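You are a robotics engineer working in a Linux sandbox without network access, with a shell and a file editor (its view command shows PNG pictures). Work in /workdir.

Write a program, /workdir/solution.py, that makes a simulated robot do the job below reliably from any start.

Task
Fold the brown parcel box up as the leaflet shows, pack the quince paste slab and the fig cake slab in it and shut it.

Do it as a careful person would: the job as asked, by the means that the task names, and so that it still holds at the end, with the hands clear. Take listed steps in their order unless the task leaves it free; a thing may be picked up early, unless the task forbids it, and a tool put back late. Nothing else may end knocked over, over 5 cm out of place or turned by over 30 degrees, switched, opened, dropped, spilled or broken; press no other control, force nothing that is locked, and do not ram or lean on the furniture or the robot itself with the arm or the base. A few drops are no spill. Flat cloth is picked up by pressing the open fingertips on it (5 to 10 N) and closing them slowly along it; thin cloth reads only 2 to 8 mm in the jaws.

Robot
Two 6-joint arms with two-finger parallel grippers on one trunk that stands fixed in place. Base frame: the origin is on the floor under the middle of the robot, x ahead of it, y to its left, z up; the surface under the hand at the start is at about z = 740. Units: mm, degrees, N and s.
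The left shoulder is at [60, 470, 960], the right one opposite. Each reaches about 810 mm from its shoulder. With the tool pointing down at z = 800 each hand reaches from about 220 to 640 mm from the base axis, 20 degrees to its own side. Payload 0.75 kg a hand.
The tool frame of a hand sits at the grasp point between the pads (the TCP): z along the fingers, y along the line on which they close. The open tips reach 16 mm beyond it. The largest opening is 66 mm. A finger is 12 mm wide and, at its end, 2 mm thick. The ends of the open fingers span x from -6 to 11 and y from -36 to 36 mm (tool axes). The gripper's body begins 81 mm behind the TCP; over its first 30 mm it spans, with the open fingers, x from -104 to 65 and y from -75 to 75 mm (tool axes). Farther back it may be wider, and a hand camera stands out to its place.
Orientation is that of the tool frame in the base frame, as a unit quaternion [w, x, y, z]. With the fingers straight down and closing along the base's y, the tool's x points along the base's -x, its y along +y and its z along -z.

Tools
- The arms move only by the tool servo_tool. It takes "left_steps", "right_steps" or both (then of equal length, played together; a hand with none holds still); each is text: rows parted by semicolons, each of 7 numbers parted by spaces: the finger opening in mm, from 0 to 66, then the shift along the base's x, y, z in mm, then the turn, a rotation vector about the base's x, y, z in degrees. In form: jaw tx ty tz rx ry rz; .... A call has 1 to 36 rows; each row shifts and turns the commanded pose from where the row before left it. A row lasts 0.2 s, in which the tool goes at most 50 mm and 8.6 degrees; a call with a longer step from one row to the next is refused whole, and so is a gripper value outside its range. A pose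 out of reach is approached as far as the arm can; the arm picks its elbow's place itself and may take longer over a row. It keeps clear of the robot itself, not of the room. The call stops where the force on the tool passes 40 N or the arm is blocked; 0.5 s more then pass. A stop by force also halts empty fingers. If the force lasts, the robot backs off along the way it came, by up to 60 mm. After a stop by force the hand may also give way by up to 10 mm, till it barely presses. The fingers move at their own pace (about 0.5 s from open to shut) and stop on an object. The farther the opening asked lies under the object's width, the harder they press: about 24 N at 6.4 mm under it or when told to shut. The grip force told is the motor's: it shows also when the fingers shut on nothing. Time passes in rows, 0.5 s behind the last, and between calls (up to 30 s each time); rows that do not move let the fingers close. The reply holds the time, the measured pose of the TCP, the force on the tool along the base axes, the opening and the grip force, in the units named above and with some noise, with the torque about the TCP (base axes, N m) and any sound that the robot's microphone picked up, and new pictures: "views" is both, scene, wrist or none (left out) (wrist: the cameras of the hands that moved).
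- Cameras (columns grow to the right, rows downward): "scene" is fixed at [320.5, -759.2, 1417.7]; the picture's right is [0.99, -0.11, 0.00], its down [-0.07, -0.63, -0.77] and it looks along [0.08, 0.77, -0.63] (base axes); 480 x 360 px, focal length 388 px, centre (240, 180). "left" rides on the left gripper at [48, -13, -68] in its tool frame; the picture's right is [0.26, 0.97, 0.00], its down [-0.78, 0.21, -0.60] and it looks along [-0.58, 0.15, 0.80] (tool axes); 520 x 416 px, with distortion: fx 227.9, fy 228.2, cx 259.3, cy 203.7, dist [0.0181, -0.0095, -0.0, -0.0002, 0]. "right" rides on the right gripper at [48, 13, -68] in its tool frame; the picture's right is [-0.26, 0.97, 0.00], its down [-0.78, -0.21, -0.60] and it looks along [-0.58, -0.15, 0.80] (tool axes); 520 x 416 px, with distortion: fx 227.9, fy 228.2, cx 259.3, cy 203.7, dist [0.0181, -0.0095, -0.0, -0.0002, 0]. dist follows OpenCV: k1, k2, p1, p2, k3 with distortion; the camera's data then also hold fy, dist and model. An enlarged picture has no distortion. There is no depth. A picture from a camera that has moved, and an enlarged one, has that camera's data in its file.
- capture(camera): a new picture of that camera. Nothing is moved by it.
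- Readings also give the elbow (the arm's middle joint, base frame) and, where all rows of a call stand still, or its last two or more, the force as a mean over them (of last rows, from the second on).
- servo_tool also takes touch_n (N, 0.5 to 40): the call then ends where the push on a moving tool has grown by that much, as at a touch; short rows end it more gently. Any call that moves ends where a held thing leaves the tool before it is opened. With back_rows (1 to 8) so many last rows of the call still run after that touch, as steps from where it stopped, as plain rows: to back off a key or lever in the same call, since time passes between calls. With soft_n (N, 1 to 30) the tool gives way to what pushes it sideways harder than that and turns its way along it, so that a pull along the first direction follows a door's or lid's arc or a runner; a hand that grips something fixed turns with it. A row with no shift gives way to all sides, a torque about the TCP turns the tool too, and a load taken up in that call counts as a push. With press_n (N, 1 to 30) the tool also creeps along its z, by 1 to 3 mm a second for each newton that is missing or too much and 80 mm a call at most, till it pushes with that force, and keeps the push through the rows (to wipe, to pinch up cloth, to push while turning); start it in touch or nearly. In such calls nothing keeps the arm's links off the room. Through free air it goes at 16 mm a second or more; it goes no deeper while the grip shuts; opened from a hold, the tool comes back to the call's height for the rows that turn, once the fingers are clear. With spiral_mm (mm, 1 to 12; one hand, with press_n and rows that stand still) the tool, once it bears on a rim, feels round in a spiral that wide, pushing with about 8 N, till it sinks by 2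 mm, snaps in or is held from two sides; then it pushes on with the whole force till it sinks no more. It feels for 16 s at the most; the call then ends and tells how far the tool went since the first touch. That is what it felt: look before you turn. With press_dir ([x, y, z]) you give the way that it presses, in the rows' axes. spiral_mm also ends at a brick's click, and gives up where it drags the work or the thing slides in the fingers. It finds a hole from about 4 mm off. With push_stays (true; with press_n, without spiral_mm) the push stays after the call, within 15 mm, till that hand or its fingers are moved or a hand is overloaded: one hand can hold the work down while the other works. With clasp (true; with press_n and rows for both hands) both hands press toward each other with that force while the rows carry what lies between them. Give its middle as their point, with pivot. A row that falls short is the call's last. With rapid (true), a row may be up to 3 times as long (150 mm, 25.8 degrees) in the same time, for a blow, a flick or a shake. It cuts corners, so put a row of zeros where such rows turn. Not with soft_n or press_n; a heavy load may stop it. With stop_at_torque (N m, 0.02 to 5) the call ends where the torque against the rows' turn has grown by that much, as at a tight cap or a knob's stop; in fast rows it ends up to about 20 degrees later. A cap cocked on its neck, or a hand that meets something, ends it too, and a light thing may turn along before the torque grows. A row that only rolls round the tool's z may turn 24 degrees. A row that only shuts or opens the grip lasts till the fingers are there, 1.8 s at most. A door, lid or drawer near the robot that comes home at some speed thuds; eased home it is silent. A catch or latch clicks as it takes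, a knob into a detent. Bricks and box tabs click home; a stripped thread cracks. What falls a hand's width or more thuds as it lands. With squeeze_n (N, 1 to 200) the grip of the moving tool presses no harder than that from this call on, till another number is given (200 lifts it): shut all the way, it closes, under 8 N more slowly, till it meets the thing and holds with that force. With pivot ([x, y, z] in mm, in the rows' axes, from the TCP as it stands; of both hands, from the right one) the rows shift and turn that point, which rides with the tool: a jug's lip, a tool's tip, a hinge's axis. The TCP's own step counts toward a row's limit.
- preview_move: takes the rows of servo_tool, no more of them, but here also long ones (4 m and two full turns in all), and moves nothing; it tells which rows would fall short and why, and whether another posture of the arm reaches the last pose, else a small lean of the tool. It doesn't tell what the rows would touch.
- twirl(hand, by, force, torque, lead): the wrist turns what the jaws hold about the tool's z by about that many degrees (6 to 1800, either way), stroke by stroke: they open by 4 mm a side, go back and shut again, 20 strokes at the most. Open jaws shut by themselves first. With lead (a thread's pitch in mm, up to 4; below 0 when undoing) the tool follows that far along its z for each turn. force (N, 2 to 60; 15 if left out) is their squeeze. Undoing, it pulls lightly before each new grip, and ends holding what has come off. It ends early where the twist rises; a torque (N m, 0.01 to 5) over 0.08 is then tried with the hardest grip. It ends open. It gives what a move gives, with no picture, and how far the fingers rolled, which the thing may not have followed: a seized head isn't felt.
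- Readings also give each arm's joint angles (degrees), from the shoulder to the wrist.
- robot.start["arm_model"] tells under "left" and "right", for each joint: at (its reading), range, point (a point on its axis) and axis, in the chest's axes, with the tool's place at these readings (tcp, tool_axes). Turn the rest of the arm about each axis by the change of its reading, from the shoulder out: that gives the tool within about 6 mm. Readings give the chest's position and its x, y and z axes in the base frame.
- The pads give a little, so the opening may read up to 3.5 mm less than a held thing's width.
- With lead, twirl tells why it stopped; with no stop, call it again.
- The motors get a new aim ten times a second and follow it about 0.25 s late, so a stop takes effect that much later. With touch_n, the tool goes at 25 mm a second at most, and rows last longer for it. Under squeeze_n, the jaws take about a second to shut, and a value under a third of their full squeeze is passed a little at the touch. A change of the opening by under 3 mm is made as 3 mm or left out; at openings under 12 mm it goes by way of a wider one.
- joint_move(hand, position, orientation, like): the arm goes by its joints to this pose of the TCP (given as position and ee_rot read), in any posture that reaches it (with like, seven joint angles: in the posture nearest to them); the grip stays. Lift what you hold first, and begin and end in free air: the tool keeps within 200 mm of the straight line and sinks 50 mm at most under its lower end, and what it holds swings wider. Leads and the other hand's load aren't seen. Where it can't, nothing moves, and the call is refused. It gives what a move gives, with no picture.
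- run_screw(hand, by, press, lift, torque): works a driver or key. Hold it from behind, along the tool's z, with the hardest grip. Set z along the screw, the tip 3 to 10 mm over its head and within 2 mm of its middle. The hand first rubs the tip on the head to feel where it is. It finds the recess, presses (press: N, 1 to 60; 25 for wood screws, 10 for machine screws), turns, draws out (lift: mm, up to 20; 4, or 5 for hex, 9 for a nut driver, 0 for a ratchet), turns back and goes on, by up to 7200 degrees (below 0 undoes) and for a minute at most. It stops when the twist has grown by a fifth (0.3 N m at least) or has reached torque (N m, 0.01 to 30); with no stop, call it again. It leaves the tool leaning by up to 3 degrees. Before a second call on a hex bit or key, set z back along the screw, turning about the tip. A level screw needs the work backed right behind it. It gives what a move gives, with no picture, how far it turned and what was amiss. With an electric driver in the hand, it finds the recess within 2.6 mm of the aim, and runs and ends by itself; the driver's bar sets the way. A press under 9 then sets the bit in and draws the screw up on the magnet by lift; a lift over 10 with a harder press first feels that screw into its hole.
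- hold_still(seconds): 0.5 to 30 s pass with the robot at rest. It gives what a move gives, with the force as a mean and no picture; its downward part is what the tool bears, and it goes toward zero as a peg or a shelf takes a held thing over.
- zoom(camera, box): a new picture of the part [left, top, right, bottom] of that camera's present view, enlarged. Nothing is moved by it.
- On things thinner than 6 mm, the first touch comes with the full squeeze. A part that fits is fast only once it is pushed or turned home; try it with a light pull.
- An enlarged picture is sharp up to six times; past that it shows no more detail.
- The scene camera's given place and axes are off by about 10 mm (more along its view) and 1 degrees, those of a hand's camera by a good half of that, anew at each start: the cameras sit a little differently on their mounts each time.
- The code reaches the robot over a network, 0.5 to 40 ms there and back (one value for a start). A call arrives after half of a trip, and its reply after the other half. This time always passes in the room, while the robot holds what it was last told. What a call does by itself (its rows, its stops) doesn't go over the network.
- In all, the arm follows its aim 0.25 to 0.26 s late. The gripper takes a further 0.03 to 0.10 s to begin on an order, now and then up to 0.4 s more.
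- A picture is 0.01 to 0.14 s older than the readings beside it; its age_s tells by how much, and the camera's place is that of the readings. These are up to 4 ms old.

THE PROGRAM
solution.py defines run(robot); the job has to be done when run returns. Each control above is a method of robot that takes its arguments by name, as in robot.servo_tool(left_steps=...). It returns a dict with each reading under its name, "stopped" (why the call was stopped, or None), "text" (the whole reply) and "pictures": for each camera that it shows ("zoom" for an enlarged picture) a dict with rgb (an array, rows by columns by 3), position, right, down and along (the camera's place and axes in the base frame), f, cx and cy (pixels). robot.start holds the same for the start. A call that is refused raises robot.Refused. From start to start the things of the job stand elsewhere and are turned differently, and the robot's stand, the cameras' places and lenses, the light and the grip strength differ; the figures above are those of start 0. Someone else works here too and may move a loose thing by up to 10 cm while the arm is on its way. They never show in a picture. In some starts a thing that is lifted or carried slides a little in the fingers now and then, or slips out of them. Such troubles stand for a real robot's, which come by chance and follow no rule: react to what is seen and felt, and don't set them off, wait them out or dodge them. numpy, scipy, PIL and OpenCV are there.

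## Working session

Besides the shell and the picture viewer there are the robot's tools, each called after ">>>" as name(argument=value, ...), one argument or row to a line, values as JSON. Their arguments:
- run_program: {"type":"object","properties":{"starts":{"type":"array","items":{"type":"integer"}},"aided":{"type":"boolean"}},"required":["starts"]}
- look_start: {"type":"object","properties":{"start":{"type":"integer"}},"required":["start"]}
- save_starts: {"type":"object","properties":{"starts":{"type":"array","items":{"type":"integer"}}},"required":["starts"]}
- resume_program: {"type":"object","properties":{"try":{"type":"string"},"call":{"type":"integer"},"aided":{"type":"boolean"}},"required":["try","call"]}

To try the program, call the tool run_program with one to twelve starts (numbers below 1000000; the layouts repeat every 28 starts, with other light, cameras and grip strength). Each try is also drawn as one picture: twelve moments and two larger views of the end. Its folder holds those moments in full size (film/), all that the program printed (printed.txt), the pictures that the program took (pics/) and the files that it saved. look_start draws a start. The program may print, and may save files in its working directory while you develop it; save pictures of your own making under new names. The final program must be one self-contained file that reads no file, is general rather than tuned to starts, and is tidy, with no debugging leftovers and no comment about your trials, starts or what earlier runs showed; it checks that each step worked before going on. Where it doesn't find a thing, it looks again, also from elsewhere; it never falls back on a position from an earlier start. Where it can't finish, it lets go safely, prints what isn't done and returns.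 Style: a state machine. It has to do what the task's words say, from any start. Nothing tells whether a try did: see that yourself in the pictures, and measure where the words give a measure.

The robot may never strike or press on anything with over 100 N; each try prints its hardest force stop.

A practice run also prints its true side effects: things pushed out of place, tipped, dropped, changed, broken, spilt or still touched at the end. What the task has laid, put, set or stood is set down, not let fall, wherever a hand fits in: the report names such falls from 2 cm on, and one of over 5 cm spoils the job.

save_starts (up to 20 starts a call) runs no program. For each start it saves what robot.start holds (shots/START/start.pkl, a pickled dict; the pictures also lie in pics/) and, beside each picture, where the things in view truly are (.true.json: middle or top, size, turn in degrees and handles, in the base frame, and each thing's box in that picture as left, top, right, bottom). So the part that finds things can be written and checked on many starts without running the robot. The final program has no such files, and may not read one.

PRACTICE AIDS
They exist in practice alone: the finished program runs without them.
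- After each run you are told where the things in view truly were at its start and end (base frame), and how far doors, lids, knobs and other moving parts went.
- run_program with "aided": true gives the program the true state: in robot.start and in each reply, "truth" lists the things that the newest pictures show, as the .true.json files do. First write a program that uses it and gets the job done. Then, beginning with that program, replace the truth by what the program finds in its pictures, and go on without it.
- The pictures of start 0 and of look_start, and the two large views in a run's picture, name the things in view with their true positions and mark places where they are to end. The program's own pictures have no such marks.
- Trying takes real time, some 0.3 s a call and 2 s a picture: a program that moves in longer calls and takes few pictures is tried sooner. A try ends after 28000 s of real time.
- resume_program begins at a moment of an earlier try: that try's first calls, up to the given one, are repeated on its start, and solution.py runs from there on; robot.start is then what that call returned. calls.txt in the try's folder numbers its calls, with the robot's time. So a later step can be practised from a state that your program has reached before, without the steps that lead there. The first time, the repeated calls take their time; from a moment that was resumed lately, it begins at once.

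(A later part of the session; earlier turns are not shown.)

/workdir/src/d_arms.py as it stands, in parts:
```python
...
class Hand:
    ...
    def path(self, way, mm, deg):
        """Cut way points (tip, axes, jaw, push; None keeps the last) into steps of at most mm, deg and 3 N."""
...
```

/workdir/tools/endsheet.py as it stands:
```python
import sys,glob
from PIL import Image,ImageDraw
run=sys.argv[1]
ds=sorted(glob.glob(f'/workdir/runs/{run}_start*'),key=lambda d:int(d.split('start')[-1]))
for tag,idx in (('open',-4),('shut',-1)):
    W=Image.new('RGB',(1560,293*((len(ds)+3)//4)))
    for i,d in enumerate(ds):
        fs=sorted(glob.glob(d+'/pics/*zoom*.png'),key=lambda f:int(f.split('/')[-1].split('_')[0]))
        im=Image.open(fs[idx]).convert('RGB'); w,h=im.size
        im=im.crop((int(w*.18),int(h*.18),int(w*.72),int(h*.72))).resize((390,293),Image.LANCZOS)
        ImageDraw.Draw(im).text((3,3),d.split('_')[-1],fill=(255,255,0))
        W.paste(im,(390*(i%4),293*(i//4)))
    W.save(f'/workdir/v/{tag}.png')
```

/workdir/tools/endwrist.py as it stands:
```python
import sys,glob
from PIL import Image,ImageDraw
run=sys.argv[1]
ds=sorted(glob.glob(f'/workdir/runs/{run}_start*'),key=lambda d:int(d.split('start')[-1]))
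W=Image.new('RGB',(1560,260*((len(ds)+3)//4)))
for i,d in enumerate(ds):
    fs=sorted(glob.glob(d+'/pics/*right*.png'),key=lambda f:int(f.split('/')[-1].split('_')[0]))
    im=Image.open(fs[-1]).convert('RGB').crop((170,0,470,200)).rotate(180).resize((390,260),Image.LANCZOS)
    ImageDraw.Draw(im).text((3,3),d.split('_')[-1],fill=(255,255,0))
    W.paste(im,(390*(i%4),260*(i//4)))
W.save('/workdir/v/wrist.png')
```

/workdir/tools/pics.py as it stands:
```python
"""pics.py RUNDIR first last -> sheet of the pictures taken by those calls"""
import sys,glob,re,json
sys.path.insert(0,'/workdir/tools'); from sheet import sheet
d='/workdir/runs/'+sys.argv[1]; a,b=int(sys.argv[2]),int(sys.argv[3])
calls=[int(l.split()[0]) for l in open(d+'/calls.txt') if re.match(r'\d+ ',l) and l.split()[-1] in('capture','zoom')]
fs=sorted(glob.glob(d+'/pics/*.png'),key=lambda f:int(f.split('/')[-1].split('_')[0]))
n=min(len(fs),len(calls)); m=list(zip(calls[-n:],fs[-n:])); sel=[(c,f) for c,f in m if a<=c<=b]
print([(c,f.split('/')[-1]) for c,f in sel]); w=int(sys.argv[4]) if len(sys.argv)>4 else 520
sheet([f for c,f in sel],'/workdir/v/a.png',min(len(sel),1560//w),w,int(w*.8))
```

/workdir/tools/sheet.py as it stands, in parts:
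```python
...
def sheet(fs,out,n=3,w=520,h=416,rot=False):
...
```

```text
truly, at the start (base frame, mm): brown parcel box middle [317.0, -82.0, 741.0], turned -59.0 degrees; quince paste slab middle [500.0, 290.0, 750.0], turned 91.0 degrees; brown parcel box inside top [321.0, -80.0, 743.0], turned -59.0 degrees; fig cake slab middle [474.0, -324.0, 750.0], turned 59.0 degrees; brown parcel box right inner wall middle [422.0, -255.0, 741.0], turned to 0.0 degrees (shut 90.0, open 0.0); brown parcel box right wall top middle [404.0, -225.0, 741.0], turned to 0.0 degrees (shut 90.0, open 0.0); brown parcel box right outer wall middle [385.0, -194.0, 741.0], turned to -0.0 degrees (shut 90.0, open 0.0); brown parcel box right front ear middle [304.0, -230.0, 741.0], turned to -0.0 degrees (shut 90.0, open 0.0); brown parcel box right back ear middle [454.0, -139.0, 741.0], turned to 0.0 degrees (shut 90.0, open 0.0); brown parcel box left outer wall middle [250.0, 30.0, 741.0], turned to -0.0 degrees (shut 90.0, open 0.0); brown parcel box left wall top middle [231.0, 61.0, 741.0], turned to 0.0 degrees (shut 90.0, open 0.0); brown parcel box left back ear middle [330.0, 66.0, 741.0], turned to 0.0 degrees (shut 90.0, open 0.0); brown parcel box left inner wall middle [213.0, 91.0, 741.0], turned to 0.0 degrees (shut 90.0, open 0.0); brown parcel box left front ear middle [180.0, -24.0, 741.0], turned to -0.0 degrees (shut 90.0, open 0.0); brown parcel box left lid wing middle [411.0, 104.0, 741.0], turned to 0.0 degrees (shut 90.0, open 0.0); brown parcel box right lid wing middle [526.0, -86.0, 741.0], turned to 0.0 degrees (shut 90.0, open 0.0)
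truly, at the end (base frame, mm): brown parcel box left wall top middle [322.0, -22.0, 806.0], turned to 94.8 degrees (shut 90.0, open 0.0); brown parcel box right wall top middle [336.0, -212.0, 807.0], turned to 86.3 degrees (shut 90.0, open 0.0); brown parcel box left outer wall middle [321.0, -19.0, 774.0], turned to 89.6 degrees (shut 90.0, open 0.0); brown parcel box left lid wing middle [324.0, -34.0, 780.0], turned to 99.1 degrees (shut 90.0, open 0.0); brown parcel box left inner wall middle [322.0, -25.0, 774.0], turned to 85.1 degrees (shut 90.0, open 0.0); brown parcel box right outer wall middle [336.0, -215.0, 774.0], turned to 89.6 degrees (shut 90.0, open 0.0); brown parcel box right lid wing middle [337.0, -202.0, 780.0], turned to 92.4 degrees (shut 90.0, open 0.0); brown parcel box right inner wall middle [336.0, -208.0, 775.0], turned to 93.1 degrees (shut 90.0, open 0.0); brown parcel box lid middle [329.0, -117.0, 804.0], turned to 91.2 degrees (shut 90.0, open 0.0); brown parcel box front wall middle [272.0, -121.0, 774.0], turned to 89.2 degrees (shut 90.0, open 0.0); brown parcel box tuck flap middle [275.0, -121.0, 773.0], turned to 88.4 degrees (shut 90.0, open 0.0); brown parcel box back wall middle [385.0, -113.0, 774.0], turned to 91.2 degrees (shut 90.0, open 0.0); leaflet middle [728.0, -27.0, 873.0], turned -81.0 degrees
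truly, parts that move: brown parcel box right inner wall turns from 90 (shut) to 0 (open) degrees: 0 at the start, -0.1 to 107.6 on the way, 93.1 at the end; brown parcel box right wall top turns from 90 (shut) to 0 (open) degrees: 0 at the start, -0.4 to 99 on the way, 86.3 at the end; brown parcel box right outer wall turns from 90 (shut) to 0 (open) degrees: -0 at the start, -3.9 to 90.4 on the way, 89.6 at the end; brown parcel box right front ear turns from 90 (shut) to 0 (open) degrees: -0 at the start, -22.1 to 172 on the way, 89.5 at the end; brown parcel box right back ear turns from 90 (shut) to 0 (open) degrees: 0 at the start, 0 to 172 on the way, 89.5 at the end; brown parcel box left outer wall turns from 90 (shut) to 0 (open) degrees: -0 at the start, -0 to 90.4 on the way, 89.6 at the end; brown parcel box left wall top turns from 90 (shut) to 0 (open) degrees: 0 at the start, 0 to 98.3 on the way, 94.8 at the end; brown parcel box left back ear turns from 90 (shut) to 0 (open) degrees: 0 at the start, 0 to 172 on the way, 89.5 at the end
The box is folded, packed and shut.

start 122: the program ran to its end; ended at 693 s after 333 calls; force stops 0; side effects: none; picture: runs/116_start122/film.png
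truly, at the start (base frame, mm): brown parcel box middle [305.0, -57.0, 741.0], turned -114.0 degrees; quince paste slab middle [380.0, 377.0, 750.0], turned -146.0 degrees; brown parcel box inside top [309.0, -59.0, 743.0], turned -114.0 degrees; fig cake slab middle [490.0, -331.0, 750.0], turned -150.0 degrees; brown parcel box left wall top middle [372.0, 96.0, 741.0], turned to 0.0 degrees (shut 90.0, open 0.0); brown parcel box left outer wall middle [358.0, 63.0, 741.0], turned to -0.0 degrees (shut 90.0, open 0.0); brown parcel box left inner wall middle [387.0, 128.0, 741.0], turned to 0.0 degrees (shut 90.0, open 0.0); brown parcel box left front ear middle [273.0, 88.0, 741.0], turned to -0.0 degrees (shut 90.0, open 0.0); brown parcel box left back ear middle [434.0, 17.0, 741.0], turned to 0.0 degrees (shut 90.0, open 0.0); brown parcel box right back ear middle [337.0, -202.0, 741.0], turned to 0.0 degrees (shut 90.0, open 0.0); brown parcel box front wall middle [224.0, -21.0, 741.0], turned to 0.0 degrees (shut 90.0, open 0.0); brown parcel box right lid wing middle [422.0, -230.0, 741.0], turned to 0.0 degrees (shut 90.0, open 0.0); brown parcel box back wall middle [387.0, -93.0, 741.0], turned to -0.0 degrees (shut 90.0, open 0.0); brown parcel box right outer wall middle [252.0, -177.0, 741.0], turned to -0.0 degrees (shut 90.0, open 0.0); brown parcel box right wall top middle [238.0, -210.0, 741.0], turned to 0.0 degrees (shut 90.0, open 0.0); brown parcel box left lid wing middle [512.0, -27.0, 741.0], turned to 0.0 degrees (shut 90.0, open 0.0)
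truly, at the end (base frame, mm): brown parcel box left wall top middle [349.0, -20.0, 806.0], turned to 94.1 degrees (shut 90.0, open 0.0); brown parcel box right wall top middle [346.0, -211.0, 806.0], turned to 91.0 degrees (shut 90.0, open 0.0); brown parcel box left outer wall middle [349.0, -17.0, 774.0], turned to 89.6 degrees (shut 90.0, open 0.0); brown parcel box left lid wing middle [350.0, -32.0, 780.0], turned to 97.9 degrees (shut 90.0, open 0.0); brown parcel box right outer wall middle [346.0, -214.0, 774.0], turned to 89.6 degrees (shut 90.0, open 0.0); brown parcel box left inner wall middle [349.0, -24.0, 774.0], turned to 85.3 degrees (shut 90.0, open 0.0); brown parcel box right lid wing middle [347.0, -201.0, 780.0], turned to 93.3 degrees (shut 90.0, open 0.0); brown parcel box right inner wall middle [346.0, -207.0, 774.0], turned to 88.3 degrees (shut 90.0, open 0.0); brown parcel box lid middle [348.0, -115.0, 804.0], turned to 91.3 degrees (shut 90.0, open 0.0); brown parcel box front wall middle [291.0, -114.0, 774.0], turned to 89.2 degrees (shut 90.0, open 0.0); brown parcel box tuck flap middle [294.0, -114.0, 773.0], turned to 88.3 degrees (shut 90.0, open 0.0); brown parcel box back wall middle [403.0, -116.0, 774.0], turned to 91.1 degrees (shut 90.0, open 0.0); leaflet middle [733.0, 49.0, 873.0], turned -70.0 degrees
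truly, parts that move: brown parcel box left wall top turns from 90 (shut) to 0 (open) degrees: 0 at the start, 0 to 98.8 on the way, 94.1 at the end; brown parcel box left outer wall turns from 90 (shut) to 0 (open) degrees: -0 at the start, -0 to 90.4 on the way, 89.6 at the end; brown parcel box left inner wall turns from 90 (shut) to 0 (open) degrees: 0 at the start, 0 to 103.7 on the way, 85.3 at the end; brown parcel box left front ear turns from 90 (shut) to 0 (open) degrees: -0 at the start, -17.7 to 172 on the way, 89.7 at the end; brown parcel box left back ear turns from 90 (shut) to 0 (open) degrees: 0 at the start, 0 to 172 on the way, 89.5 at the end; brown parcel box right back ear turns from 90 (shut) to 0 (open) degrees: 0 at the start, 0 to 172 on the way, 89.5 at the end; brown parcel box front wall turns from 90 (shut) to 0 (open) degrees: 0 at the start, 0 to 143.7 on the way, 89.2 at the end; brown parcel box right lid wing turns from 90 (shut) to 0 (open) degrees: 0 at the start, -1.4 to 172 on the way, 93.3 at the end
The box is folded, packed and shut.

start 123: the program ran to its end; ended at 695 s after 334 calls; force stops 0; side effects: none; picture: runs/116_start123/film.png
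truly, at the start (base frame, mm): brown parcel box middle [333.0, -14.0, 741.0], turned -62.0 degrees; quince paste slab middle [578.0, 254.0, 750.0], turned 175.0 degrees; brown parcel box inside top [337.0, -13.0, 743.0], turned -62.0 degrees; fig cake slab middle [482.0, -347.0, 750.0], turned -5.0 degrees; brown parcel box right front ear middle [311.0, -161.0, 741.0], turned to -0.0 degrees (shut 90.0, open 0.0); brown parcel box right outer wall middle [394.0, -130.0, 741.0], turned to -0.0 degrees (shut 90.0, open 0.0); brown parcel box right wall top middle [411.0, -162.0, 741.0], turned to 0.0 degrees (shut 90.0, open 0.0); brown parcel box right inner wall middle [427.0, -193.0, 741.0], turned to 0.0 degrees (shut 90.0, open 0.0); brown parcel box front wall middle [254.0, -56.0, 741.0], turned to 0.0 degrees (shut 90.0, open 0.0); brown parcel box right back ear middle [466.0, -80.0, 741.0], turned to 0.0 degrees (shut 90.0, open 0.0); brown parcel box back wall middle [412.0, 27.0, 741.0], turned to -0.0 degrees (shut 90.0, open 0.0); brown parcel box left front ear middle [200.0, 51.0, 741.0], turned to -0.0 degrees (shut 90.0, open 0.0); brown parcel box right lid wing middle [541.0, -31.0, 741.0], turned to 0.0 degrees (shut 90.0, open 0.0); brown parcel box left outer wall middle [272.0, 101.0, 741.0], turned to -0.0 degrees (shut 90.0, open 0.0); brown parcel box lid middle [489.0, 68.0, 741.0], turned to -0.0 degrees (shut 90.0, open 0.0); brown parcel box left back ear middle [355.0, 133.0, 741.0], turned to 0.0 degrees (shut 90.0, open 0.0)
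truly, at the end (base frame, mm): brown parcel box middle [342.0, -121.0, 741.0], turned -86.0 degrees; brown parcel box left wall top middle [335.0, -26.0, 806.0], turned to 94.1 degrees (shut 90.0, open 0.0); brown parcel box right wall top middle [349.0, -216.0, 807.0], turned to 86.3 degrees (shut 90.0, open 0.0); brown parcel box left outer wall middle [335.0, -22.0, 774.0], turned to 89.6 degrees (shut 90.0, open 0.0); brown parcel box right outer wall middle [349.0, -219.0, 774.0], turned to 89.6 degrees (shut 90.0, open 0.0); brown parcel box right lid wing middle [350.0, -206.0, 780.0], turned to 91.9 degrees (shut 90.0, open 0.0); brown parcel box left lid wing middle [338.0, -37.0, 780.0], turned to 98.6 degrees (shut 90.0, open 0.0); brown parcel box left inner wall middle [336.0, -29.0, 774.0], turned to 85.3 degrees (shut 90.0, open 0.0); brown parcel box right inner wall middle [349.0, -212.0, 775.0], turned to 93.1 degrees (shut 90.0, open 0.0); brown parcel box lid middle [343.0, -121.0, 804.0], turned to 91.5 degrees (shut 90.0, open 0.0); brown parcel box front wall middle [285.0, -125.0, 774.0], turned to 89.3 degrees (shut 90.0, open 0.0); brown parcel box tuck flap middle [288.0, -124.0, 773.0], turned to 88.1 degrees (shut 90.0, open 0.0); brown parcel box back wall middle [398.0, -117.0, 774.0], turned to 90.9 degrees (shut 90.0, open 0.0)
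truly, parts that move: brown parcel box right front ear turns from 90 (shut) to 0 (open) degrees: -0 at the start, -18.1 to 172 on the way, 89.5 at the end; brown parcel box right outer wall turns from 90 (shut) to 0 (open) degrees: -0 at the start, -2.2 to 90.4 on the way, 89.6 at the end; brown parcel box right wall top turns from 90 (shut) to 0 (open) degrees: 0 at the start, 0 to 98.9 on the way, 86.3 at the end; brown parcel box right inner wall turns from 90 (shut) to 0 (open) degrees: 0 at the start, 0 to 109.9 on the way, 93.1 at the end; brown parcel box front wall turns from 90 (shut) to 0 (open) degrees: 0 at the start, 0 to 144 on the way, 89.3 at the end; brown parcel box right back ear turns from 90 (shut) to 0 (open) degrees: 0 at the start, 0 to 172 on the way, 89.5 at the end; brown parcel box back wall turns from 90 (shut) to 0 (open) degrees: -0 at the start, -0 to 92.4 on the way, 90.9 at the end; brown parcel box left front ear turns from 90 (shut) to 0 (open) degrees: -0 at the start, -18.1 to 172 on the way, 89.7 at the end
The box is folded, packed and shut.

start 124: the program ran to its end; ended at 702 s after 341 calls; force stops 0; side effects: none; picture: runs/116_start124/film.png
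truly, at the start (base frame, mm): brown parcel box middle [345.0, -56.0, 741.0], turned -87.0 degrees; quince paste slab middle [302.0, 256.0, 750.0], turned -84.0 degrees; brown parcel box inside top [349.0, -56.0, 743.0], turned -87.0 degrees; fig cake slab middle [535.0, -302.0, 750.0], turned -32.0 degrees; brown parcel box left wall top middle [337.0, 110.0, 741.0], turned to 0.0 degrees (shut 90.0, open 0.0); brown parcel box left outer wall middle [339.0, 74.0, 741.0], turned to -0.0 degrees (shut 90.0, open 0.0); brown parcel box left inner wall middle [335.0, 145.0, 741.0], turned to 0.0 degrees (shut 90.0, open 0.0); brown parcel box left front ear middle [252.0, 59.0, 741.0], turned to -0.0 degrees (shut 90.0, open 0.0); brown parcel box right wall top middle [354.0, -223.0, 741.0], turned to 0.0 degrees (shut 90.0, open 0.0); brown parcel box left back ear middle [427.0, 68.0, 741.0], turned to 0.0 degrees (shut 90.0, open 0.0); brown parcel box right inner wall middle [355.0, -258.0, 741.0], turned to 0.0 degrees (shut 90.0, open 0.0); brown parcel box right outer wall middle [352.0, -187.0, 741.0], turned to -0.0 degrees (shut 90.0, open 0.0); brown parcel box right front ear middle [264.0, -181.0, 741.0], turned to -0.0 degrees (shut 90.0, open 0.0); brown parcel box right back ear middle [439.0, -172.0, 741.0], turned to 0.0 degrees (shut 90.0, open 0.0); brown parcel box front wall middle [257.0, -61.0, 741.0], turned to 0.0 degrees (shut 90.0, open 0.0); brown parcel box back wall middle [434.0, -52.0, 741.0], turned to -0.0 degrees (shut 90.0, open 0.0)
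truly, at the end (base frame, mm): brown parcel box left wall top middle [341.0, -20.0, 806.0], turned to 94.0 degrees (shut 90.0, open 0.0); brown parcel box right wall top middle [336.0, -211.0, 807.0], turned to 86.8 degrees (shut 90.0, open 0.0); brown parcel box left outer wall middle [342.0, -17.0, 774.0], turned to 89.6 degrees (shut 90.0, open 0.0); brown parcel box right outer wall middle [336.0, -214.0, 774.0], turned to 89.6 degrees (shut 90.0, open 0.0); brown parcel box left lid wing middle [342.0, -31.0, 780.0], turned to 95.2 degrees (shut 90.0, open 0.0); brown parcel box left inner wall middle [341.0, -24.0, 774.0], turned to 85.4 degrees (shut 90.0, open 0.0); brown parcel box right lid wing middle [337.0, -201.0, 780.0], turned to 94.7 degrees (shut 90.0, open 0.0); brown parcel box right inner wall middle [336.0, -207.0, 775.0], turned to 92.6 degrees (shut 90.0, open 0.0); brown parcel box lid middle [339.0, -116.0, 804.0], turned to 91.2 degrees (shut 90.0, open 0.0); brown parcel box front wall middle [282.0, -114.0, 774.0], turned to 89.2 degrees (shut 90.0, open 0.0); brown parcel box tuck flap middle [285.0, -114.0, 773.0], turned to 88.4 degrees (shut 90.0, open 0.0); brown parcel box back wall middle [394.0, -117.0, 774.0], turned to 91.2 degrees (shut 90.0, open 0.0)
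truly, parts that move: brown parcel box left wall top turns from 90 (shut) to 0 (open) degrees: 0 at the start, 0 to 98.3 on the way, 94 at the end; brown parcel box left outer wall turns from 90 (shut) to 0 (open) degrees: -0 at the start, -0 to 90.4 on the way, 89.6 at the end; brown parcel box left inner wall turns from 90 (shut) to 0 (open) degrees: 0 at the start, 0 to 109.9 on the way, 85.4 at the end; brown parcel box left front ear turns from 90 (shut) to 0 (open) degrees: -0 at the start, -16.1 to 172 on the way, 89.6 at the end; brown parcel box right wall top turns from 90 (shut) to 0 (open) degrees: 0 at the start, -0.2 to 99.1 on the way, 86.8 at the end; brown parcel box left back ear turns from 90 (shut) to 0 (open) degrees: 0 at the start, 0 to 172 on the way, 89.5 at the end; brown parcel box right inner wall turns from 90 (shut) to 0 (open) degrees: 0 at the start, 0 to 108.8 on the way, 92.6 at the end; brown parcel box right outer wall turns from 90 (shut) to 0 (open) degrees: -0 at the start, -2.9 to 90.4 on the way, 89.6 at the end
The box is folded, packed and shut.
```

```bash
cd /workdir && cmp solution.py final_115.py && cmp solution.py runs/116_start124/solution.py && python3 tools/endsheet.py 116 && python3 tools/endwrist.py 116; for d in runs/116_start*; do echo $d $(cat $d/printed.txt | tr '\n' '|'); done; echo; head -5 runs/116_start120/calls.txt; sed -n 215,300p runs/116_start120/calls.txt | cut -c1-160
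```

```text
runs/116_start113 The box is folded, packed and shut.|
runs/116_start114 The box is folded, packed and shut.|
runs/116_start115 quince paste slab packed: the quince paste slab is not where it was|The box is folded, packed and shut.|
runs/116_start116 The box is folded, packed and shut.|
runs/116_start117 The box is folded, packed and shut.|
runs/116_start118 The box is folded, packed and shut.|
runs/116_start119 The box is folded, packed and shut.|
runs/116_start120 quince paste slab packed: the quince paste slab is not in the fingers|The box is folded, packed and shut.|
runs/116_start121 The box is folded, packed and shut.|
runs/116_start122 The box is folded, packed and shut.|
runs/116_start123 The box is folded, packed and shut.|
runs/116_start124 The box is folded, packed and shut.|

1 0.1 s capture
2 0.1 s capture
3 0.2 s capture
4 2.2 s servo_tool
5 3.9 s servo_tool
215 429.4 s servo_tool
216 432.1 s servo_tool
217 438.8 s servo_tool
218 438.9 s capture
219 438.9 s zoom
220 444.7 s servo_tool
221 447.7 s servo_tool
222 450.4 s servo_tool
223 454.0 s servo_tool
224 455.4 s servo_tool
225 457.1 s servo_tool
226 458.7 s servo_tool
227 461.7 s servo_tool
228 464.6 s servo_tool
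229 471.2 s servo_tool
230 471.2 s capture
231 471.3 s capture
232 471.3 s zoom
233 477.9 s servo_tool
234 479.5 s servo_tool
235 480.9 s servo_tool
236 482.2 s servo_tool
237 484.1 s servo_tool
238 485.5 s servo_tool
239 485.5 s capture
240 485.6 s zoom
241 488.4 s servo_tool
242 490.8 s servo_tool
243 491.7 s servo_tool
244 493.1 s servo_tool
245 495.4 s servo_tool
246 501.1 s servo_tool
247 504.8 s servo_tool
248 507.3 s servo_tool
249 507.4 s capture
250 507.4 s zoom
251 513.2 s servo_tool
252 516.0 s servo_tool
253 518.8 s servo_tool
254 522.3 s servo_tool
255 523.7 s servo_tool
256 525.4 s servo_tool
257 527.0 s servo_tool
258 530.0 s servo_tool
259 532.5 s servo_tool
260 539.1 s servo_tool
261 539.1 s capture
262 539.2 s capture
263 539.2 s zoom
264 545.1 s servo_tool
265 545.1 s capture
266 546.9 s servo_tool
267 548.1 s servo_tool
268 550.4 s servo_tool
269 551.6 s servo_tool
270 554.4 s servo_tool
271 555.4 s hold_still
272 557.1 s servo_tool
273 563.8 s servo_tool
274 563.9 s capture
275 563.9 s capture
276 564.0 s zoom
277 569.8 s servo_tool
278 569.8 s capture
279 571.5 s servo_tool
280 572.8 s servo_tool
281 575.2 s servo_tool
282 576.3 s servo_tool
283 578.9 s servo_tool
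284 578.9 s capture
285 582.0 s servo_tool
286 583.5 s servo_tool
287 584.9 s servo_tool
288 586.2 s servo_tool
289 588.6 s servo_tool
290 588.6 s capture
291 595.0 s servo_tool
292 595.0 s capture
293 595.1 s capture
294 595.1 s zoom
295 600.9 s servo_tool
296 600.9 s capture
297 602.7 s servo_tool
298 604.1 s servo_tool
299 606.8 s servo_tool
300 608.0 s servo_tool
```

View /workdir/v/open.png

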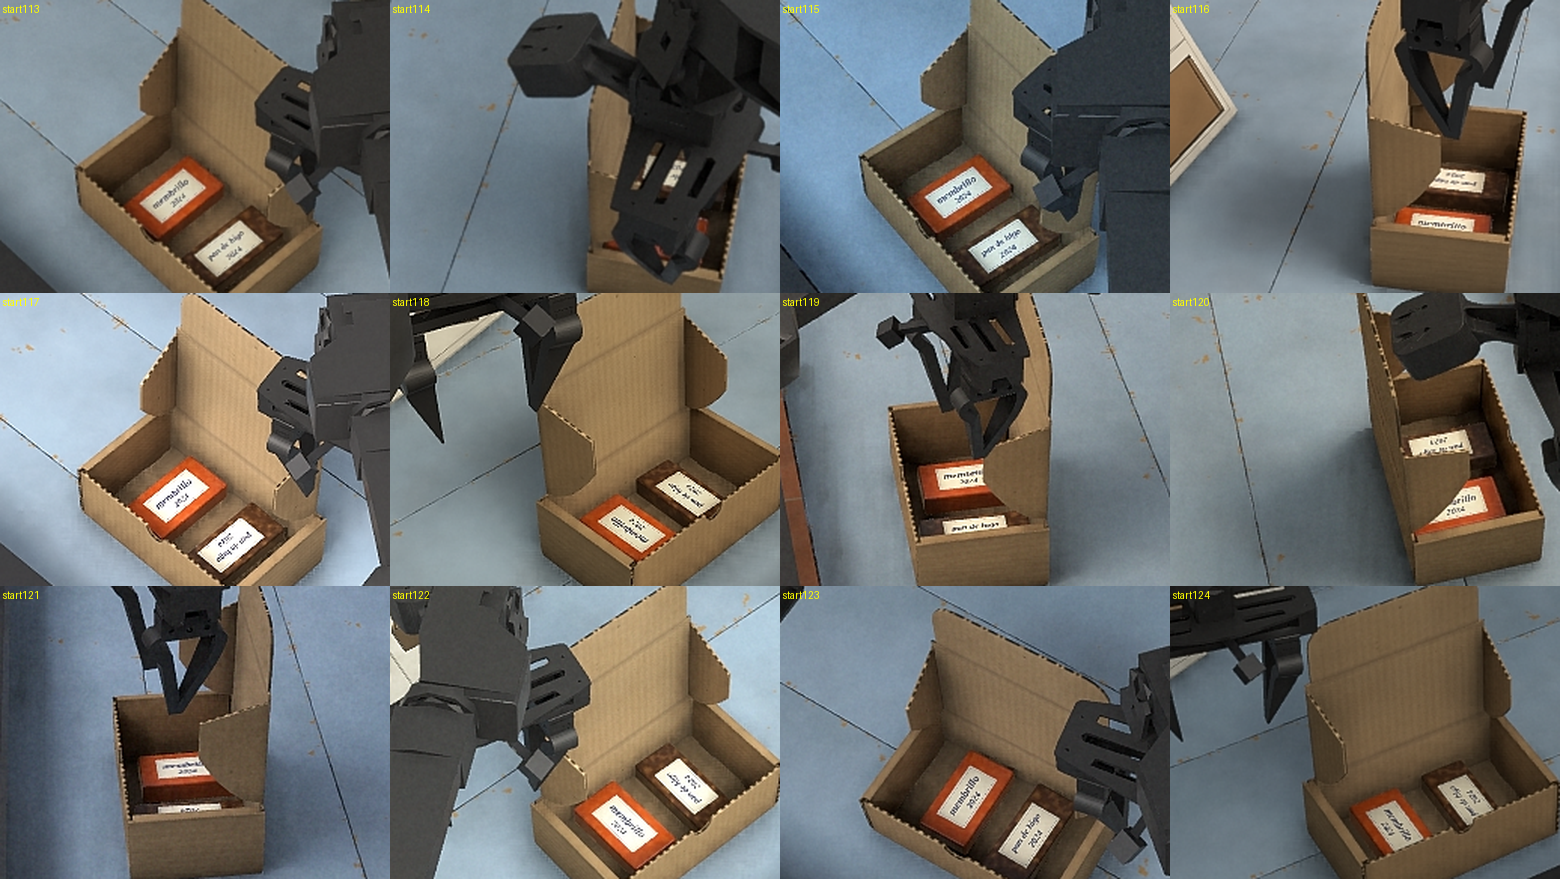

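View /workdir/v/wrist.png

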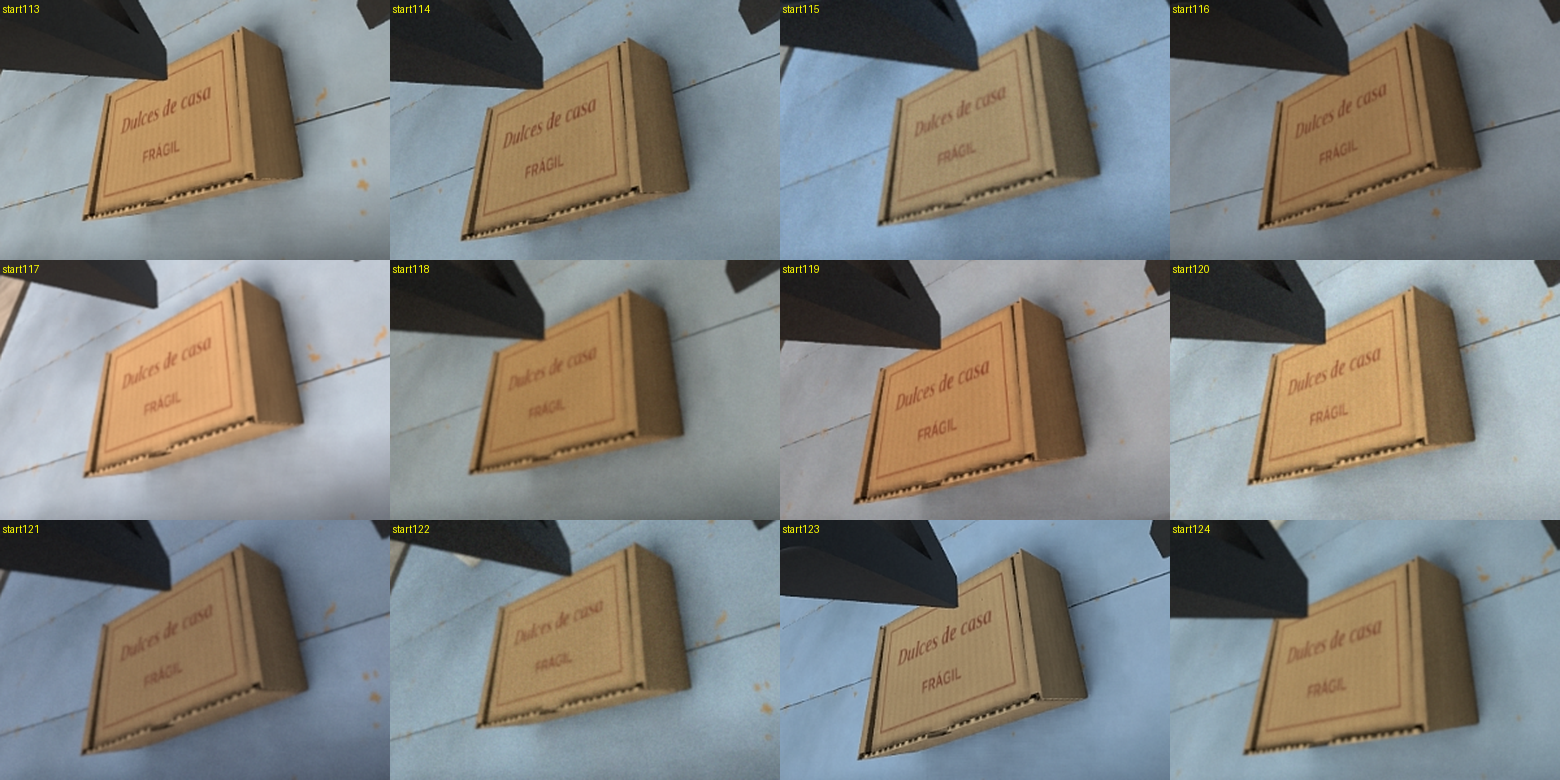

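```bash
cd /workdir && for d in runs/115_start* runs/116_start*; do echo "$d calls=$(grep -c '^[0-9]' $d/calls.txt) stops: $(grep hold_still $d/calls.txt | awk '{printf "%s(%ss) ",$1,$2}')"; done; python3 tools/pics.py 116_start120 265 284 390; cp v/a.png v/slip120.png; python3 tools/lint.py
```

```text
runs/115_start101 calls=339 stops: 
runs/115_start102 calls=339 stops: 
runs/115_start103 calls=342 stops: 
runs/115_start104 calls=320 stops: 187(394.5s) 314(674.6s) 
runs/115_start105 calls=340 stops: 
runs/115_start106 calls=333 stops: 
runs/115_start107 calls=320 stops: 
runs/115_start108 calls=336 stops: 202(406.1s) 330(685.4s) 
runs/115_start109 calls=346 stops: 
runs/115_start110 calls=329 stops: 229(470.8s) 
runs/115_start111 calls=331 stops: 
runs/115_start112 calls=334 stops: 233(479.0s) 
runs/116_start113 calls=338 stops: 237(482.7s) 
runs/116_start114 calls=319 stops: 
runs/116_start115 calls=349 stops: 343(715.8s) 
runs/116_start116 calls=318 stops: 218(455.8s) 
runs/116_start117 calls=317 stops: 311(654.2s) 
runs/116_start118 calls=339 stops: 
runs/116_start119 calls=323 stops: 
runs/116_start120 calls=366 stops: 271(555.4s) 
runs/116_start121 calls=339 stops: 239(488.8s) 
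runs/116_start122 calls=333 stops: 201(405.8s) 327(683.1s) 
runs/116_start123 calls=334 stops: 234(477.9s) 
runs/116_start124 calls=341 stops: 241(483.5s) 
[(265, '307_left.png'), (274, '317_left.png'), (275, '318_right.png'), (276, '319_zoom.png'), (278, '321_left.png'), (284, '327_left.png')]
never used run
attrs set()
1455 lines []
```

View /workdir/v/slip120.png

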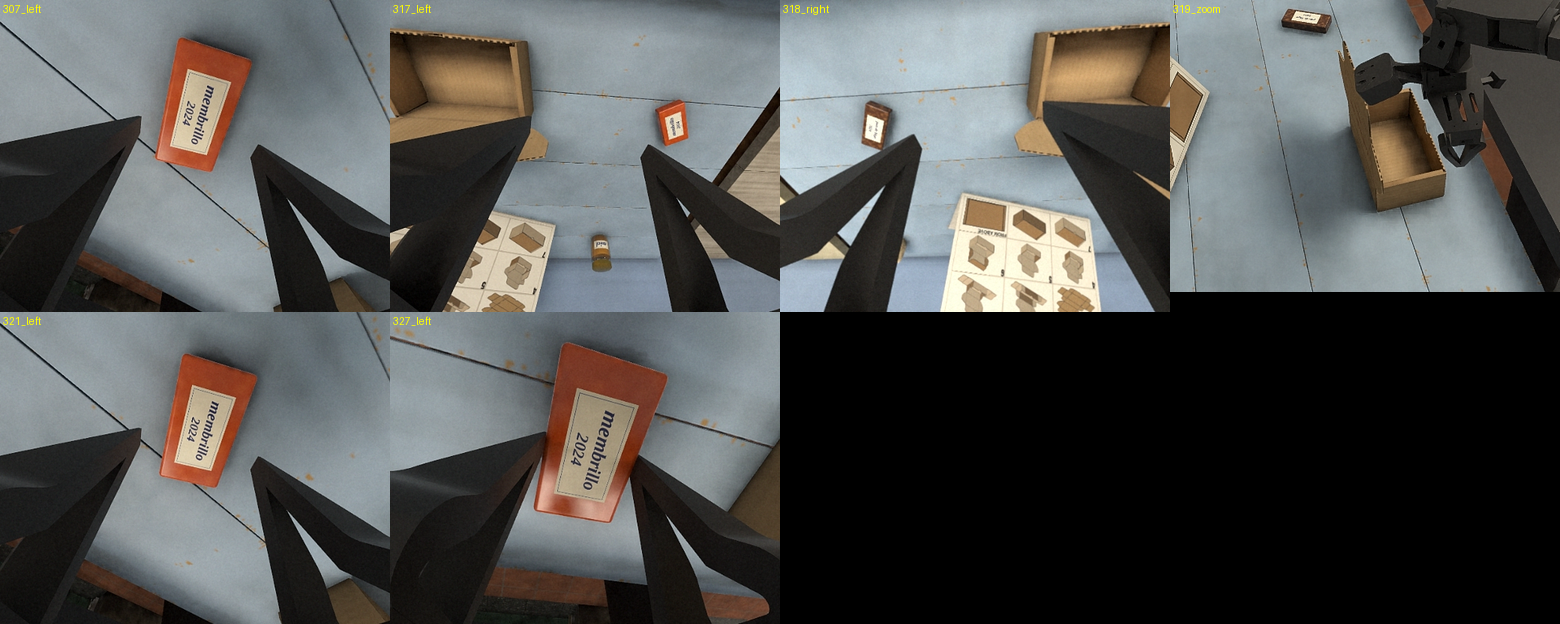

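```bash
cd /workdir && python3 - <<'EOF'
import sys,glob
sys.path.insert(0,'tools'); from sheet import sheet
sel=[]
for d,h in (('115_start102','right'),('115_start111','right'),('116_start115','left')):
    fs=sorted(glob.glob(f'runs/{d}/pics/*_{h}.png'),key=lambda f:int(f.split('/')[-1].split('_')[0]))
    k=0 if h=='right' else 1
    sel+=fs[-13-k:-7-k]
sheet(sel,'v/a.png',6,260,208)
EOF
```

```text
(no output)
```

View /workdir/v/a.png

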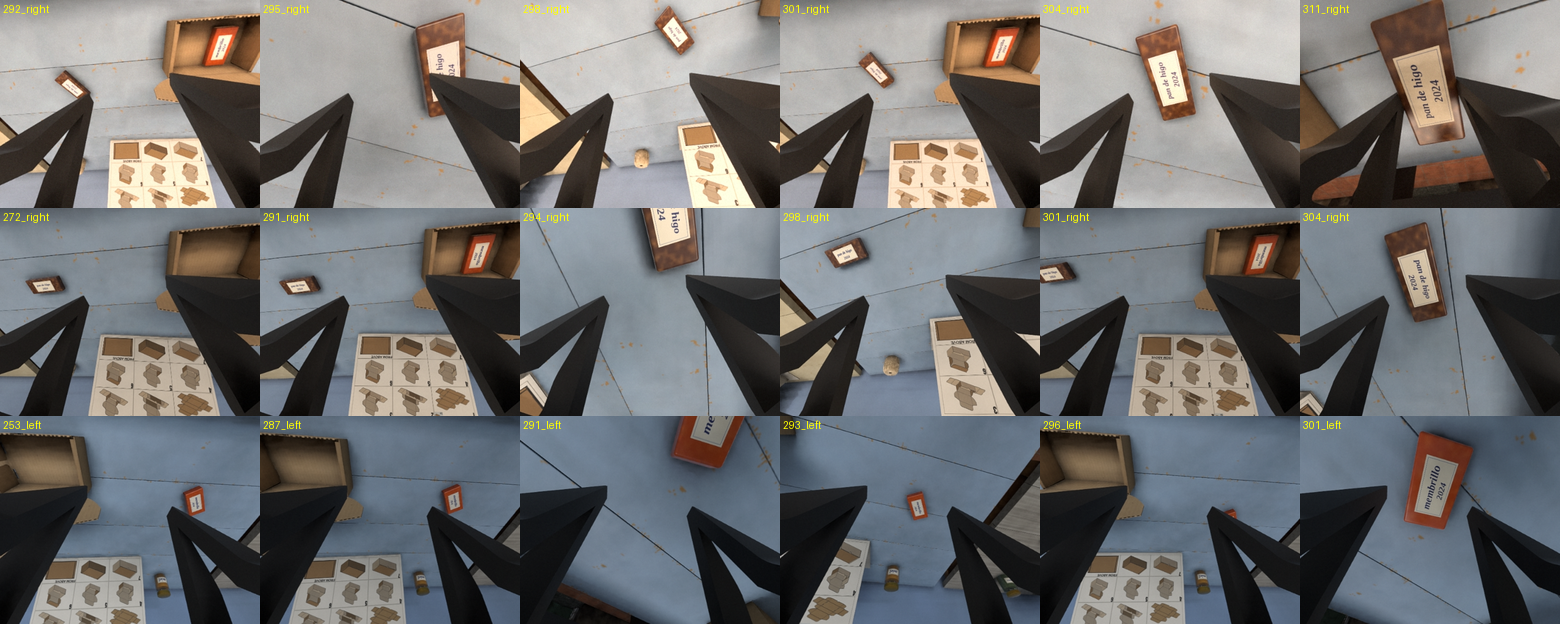

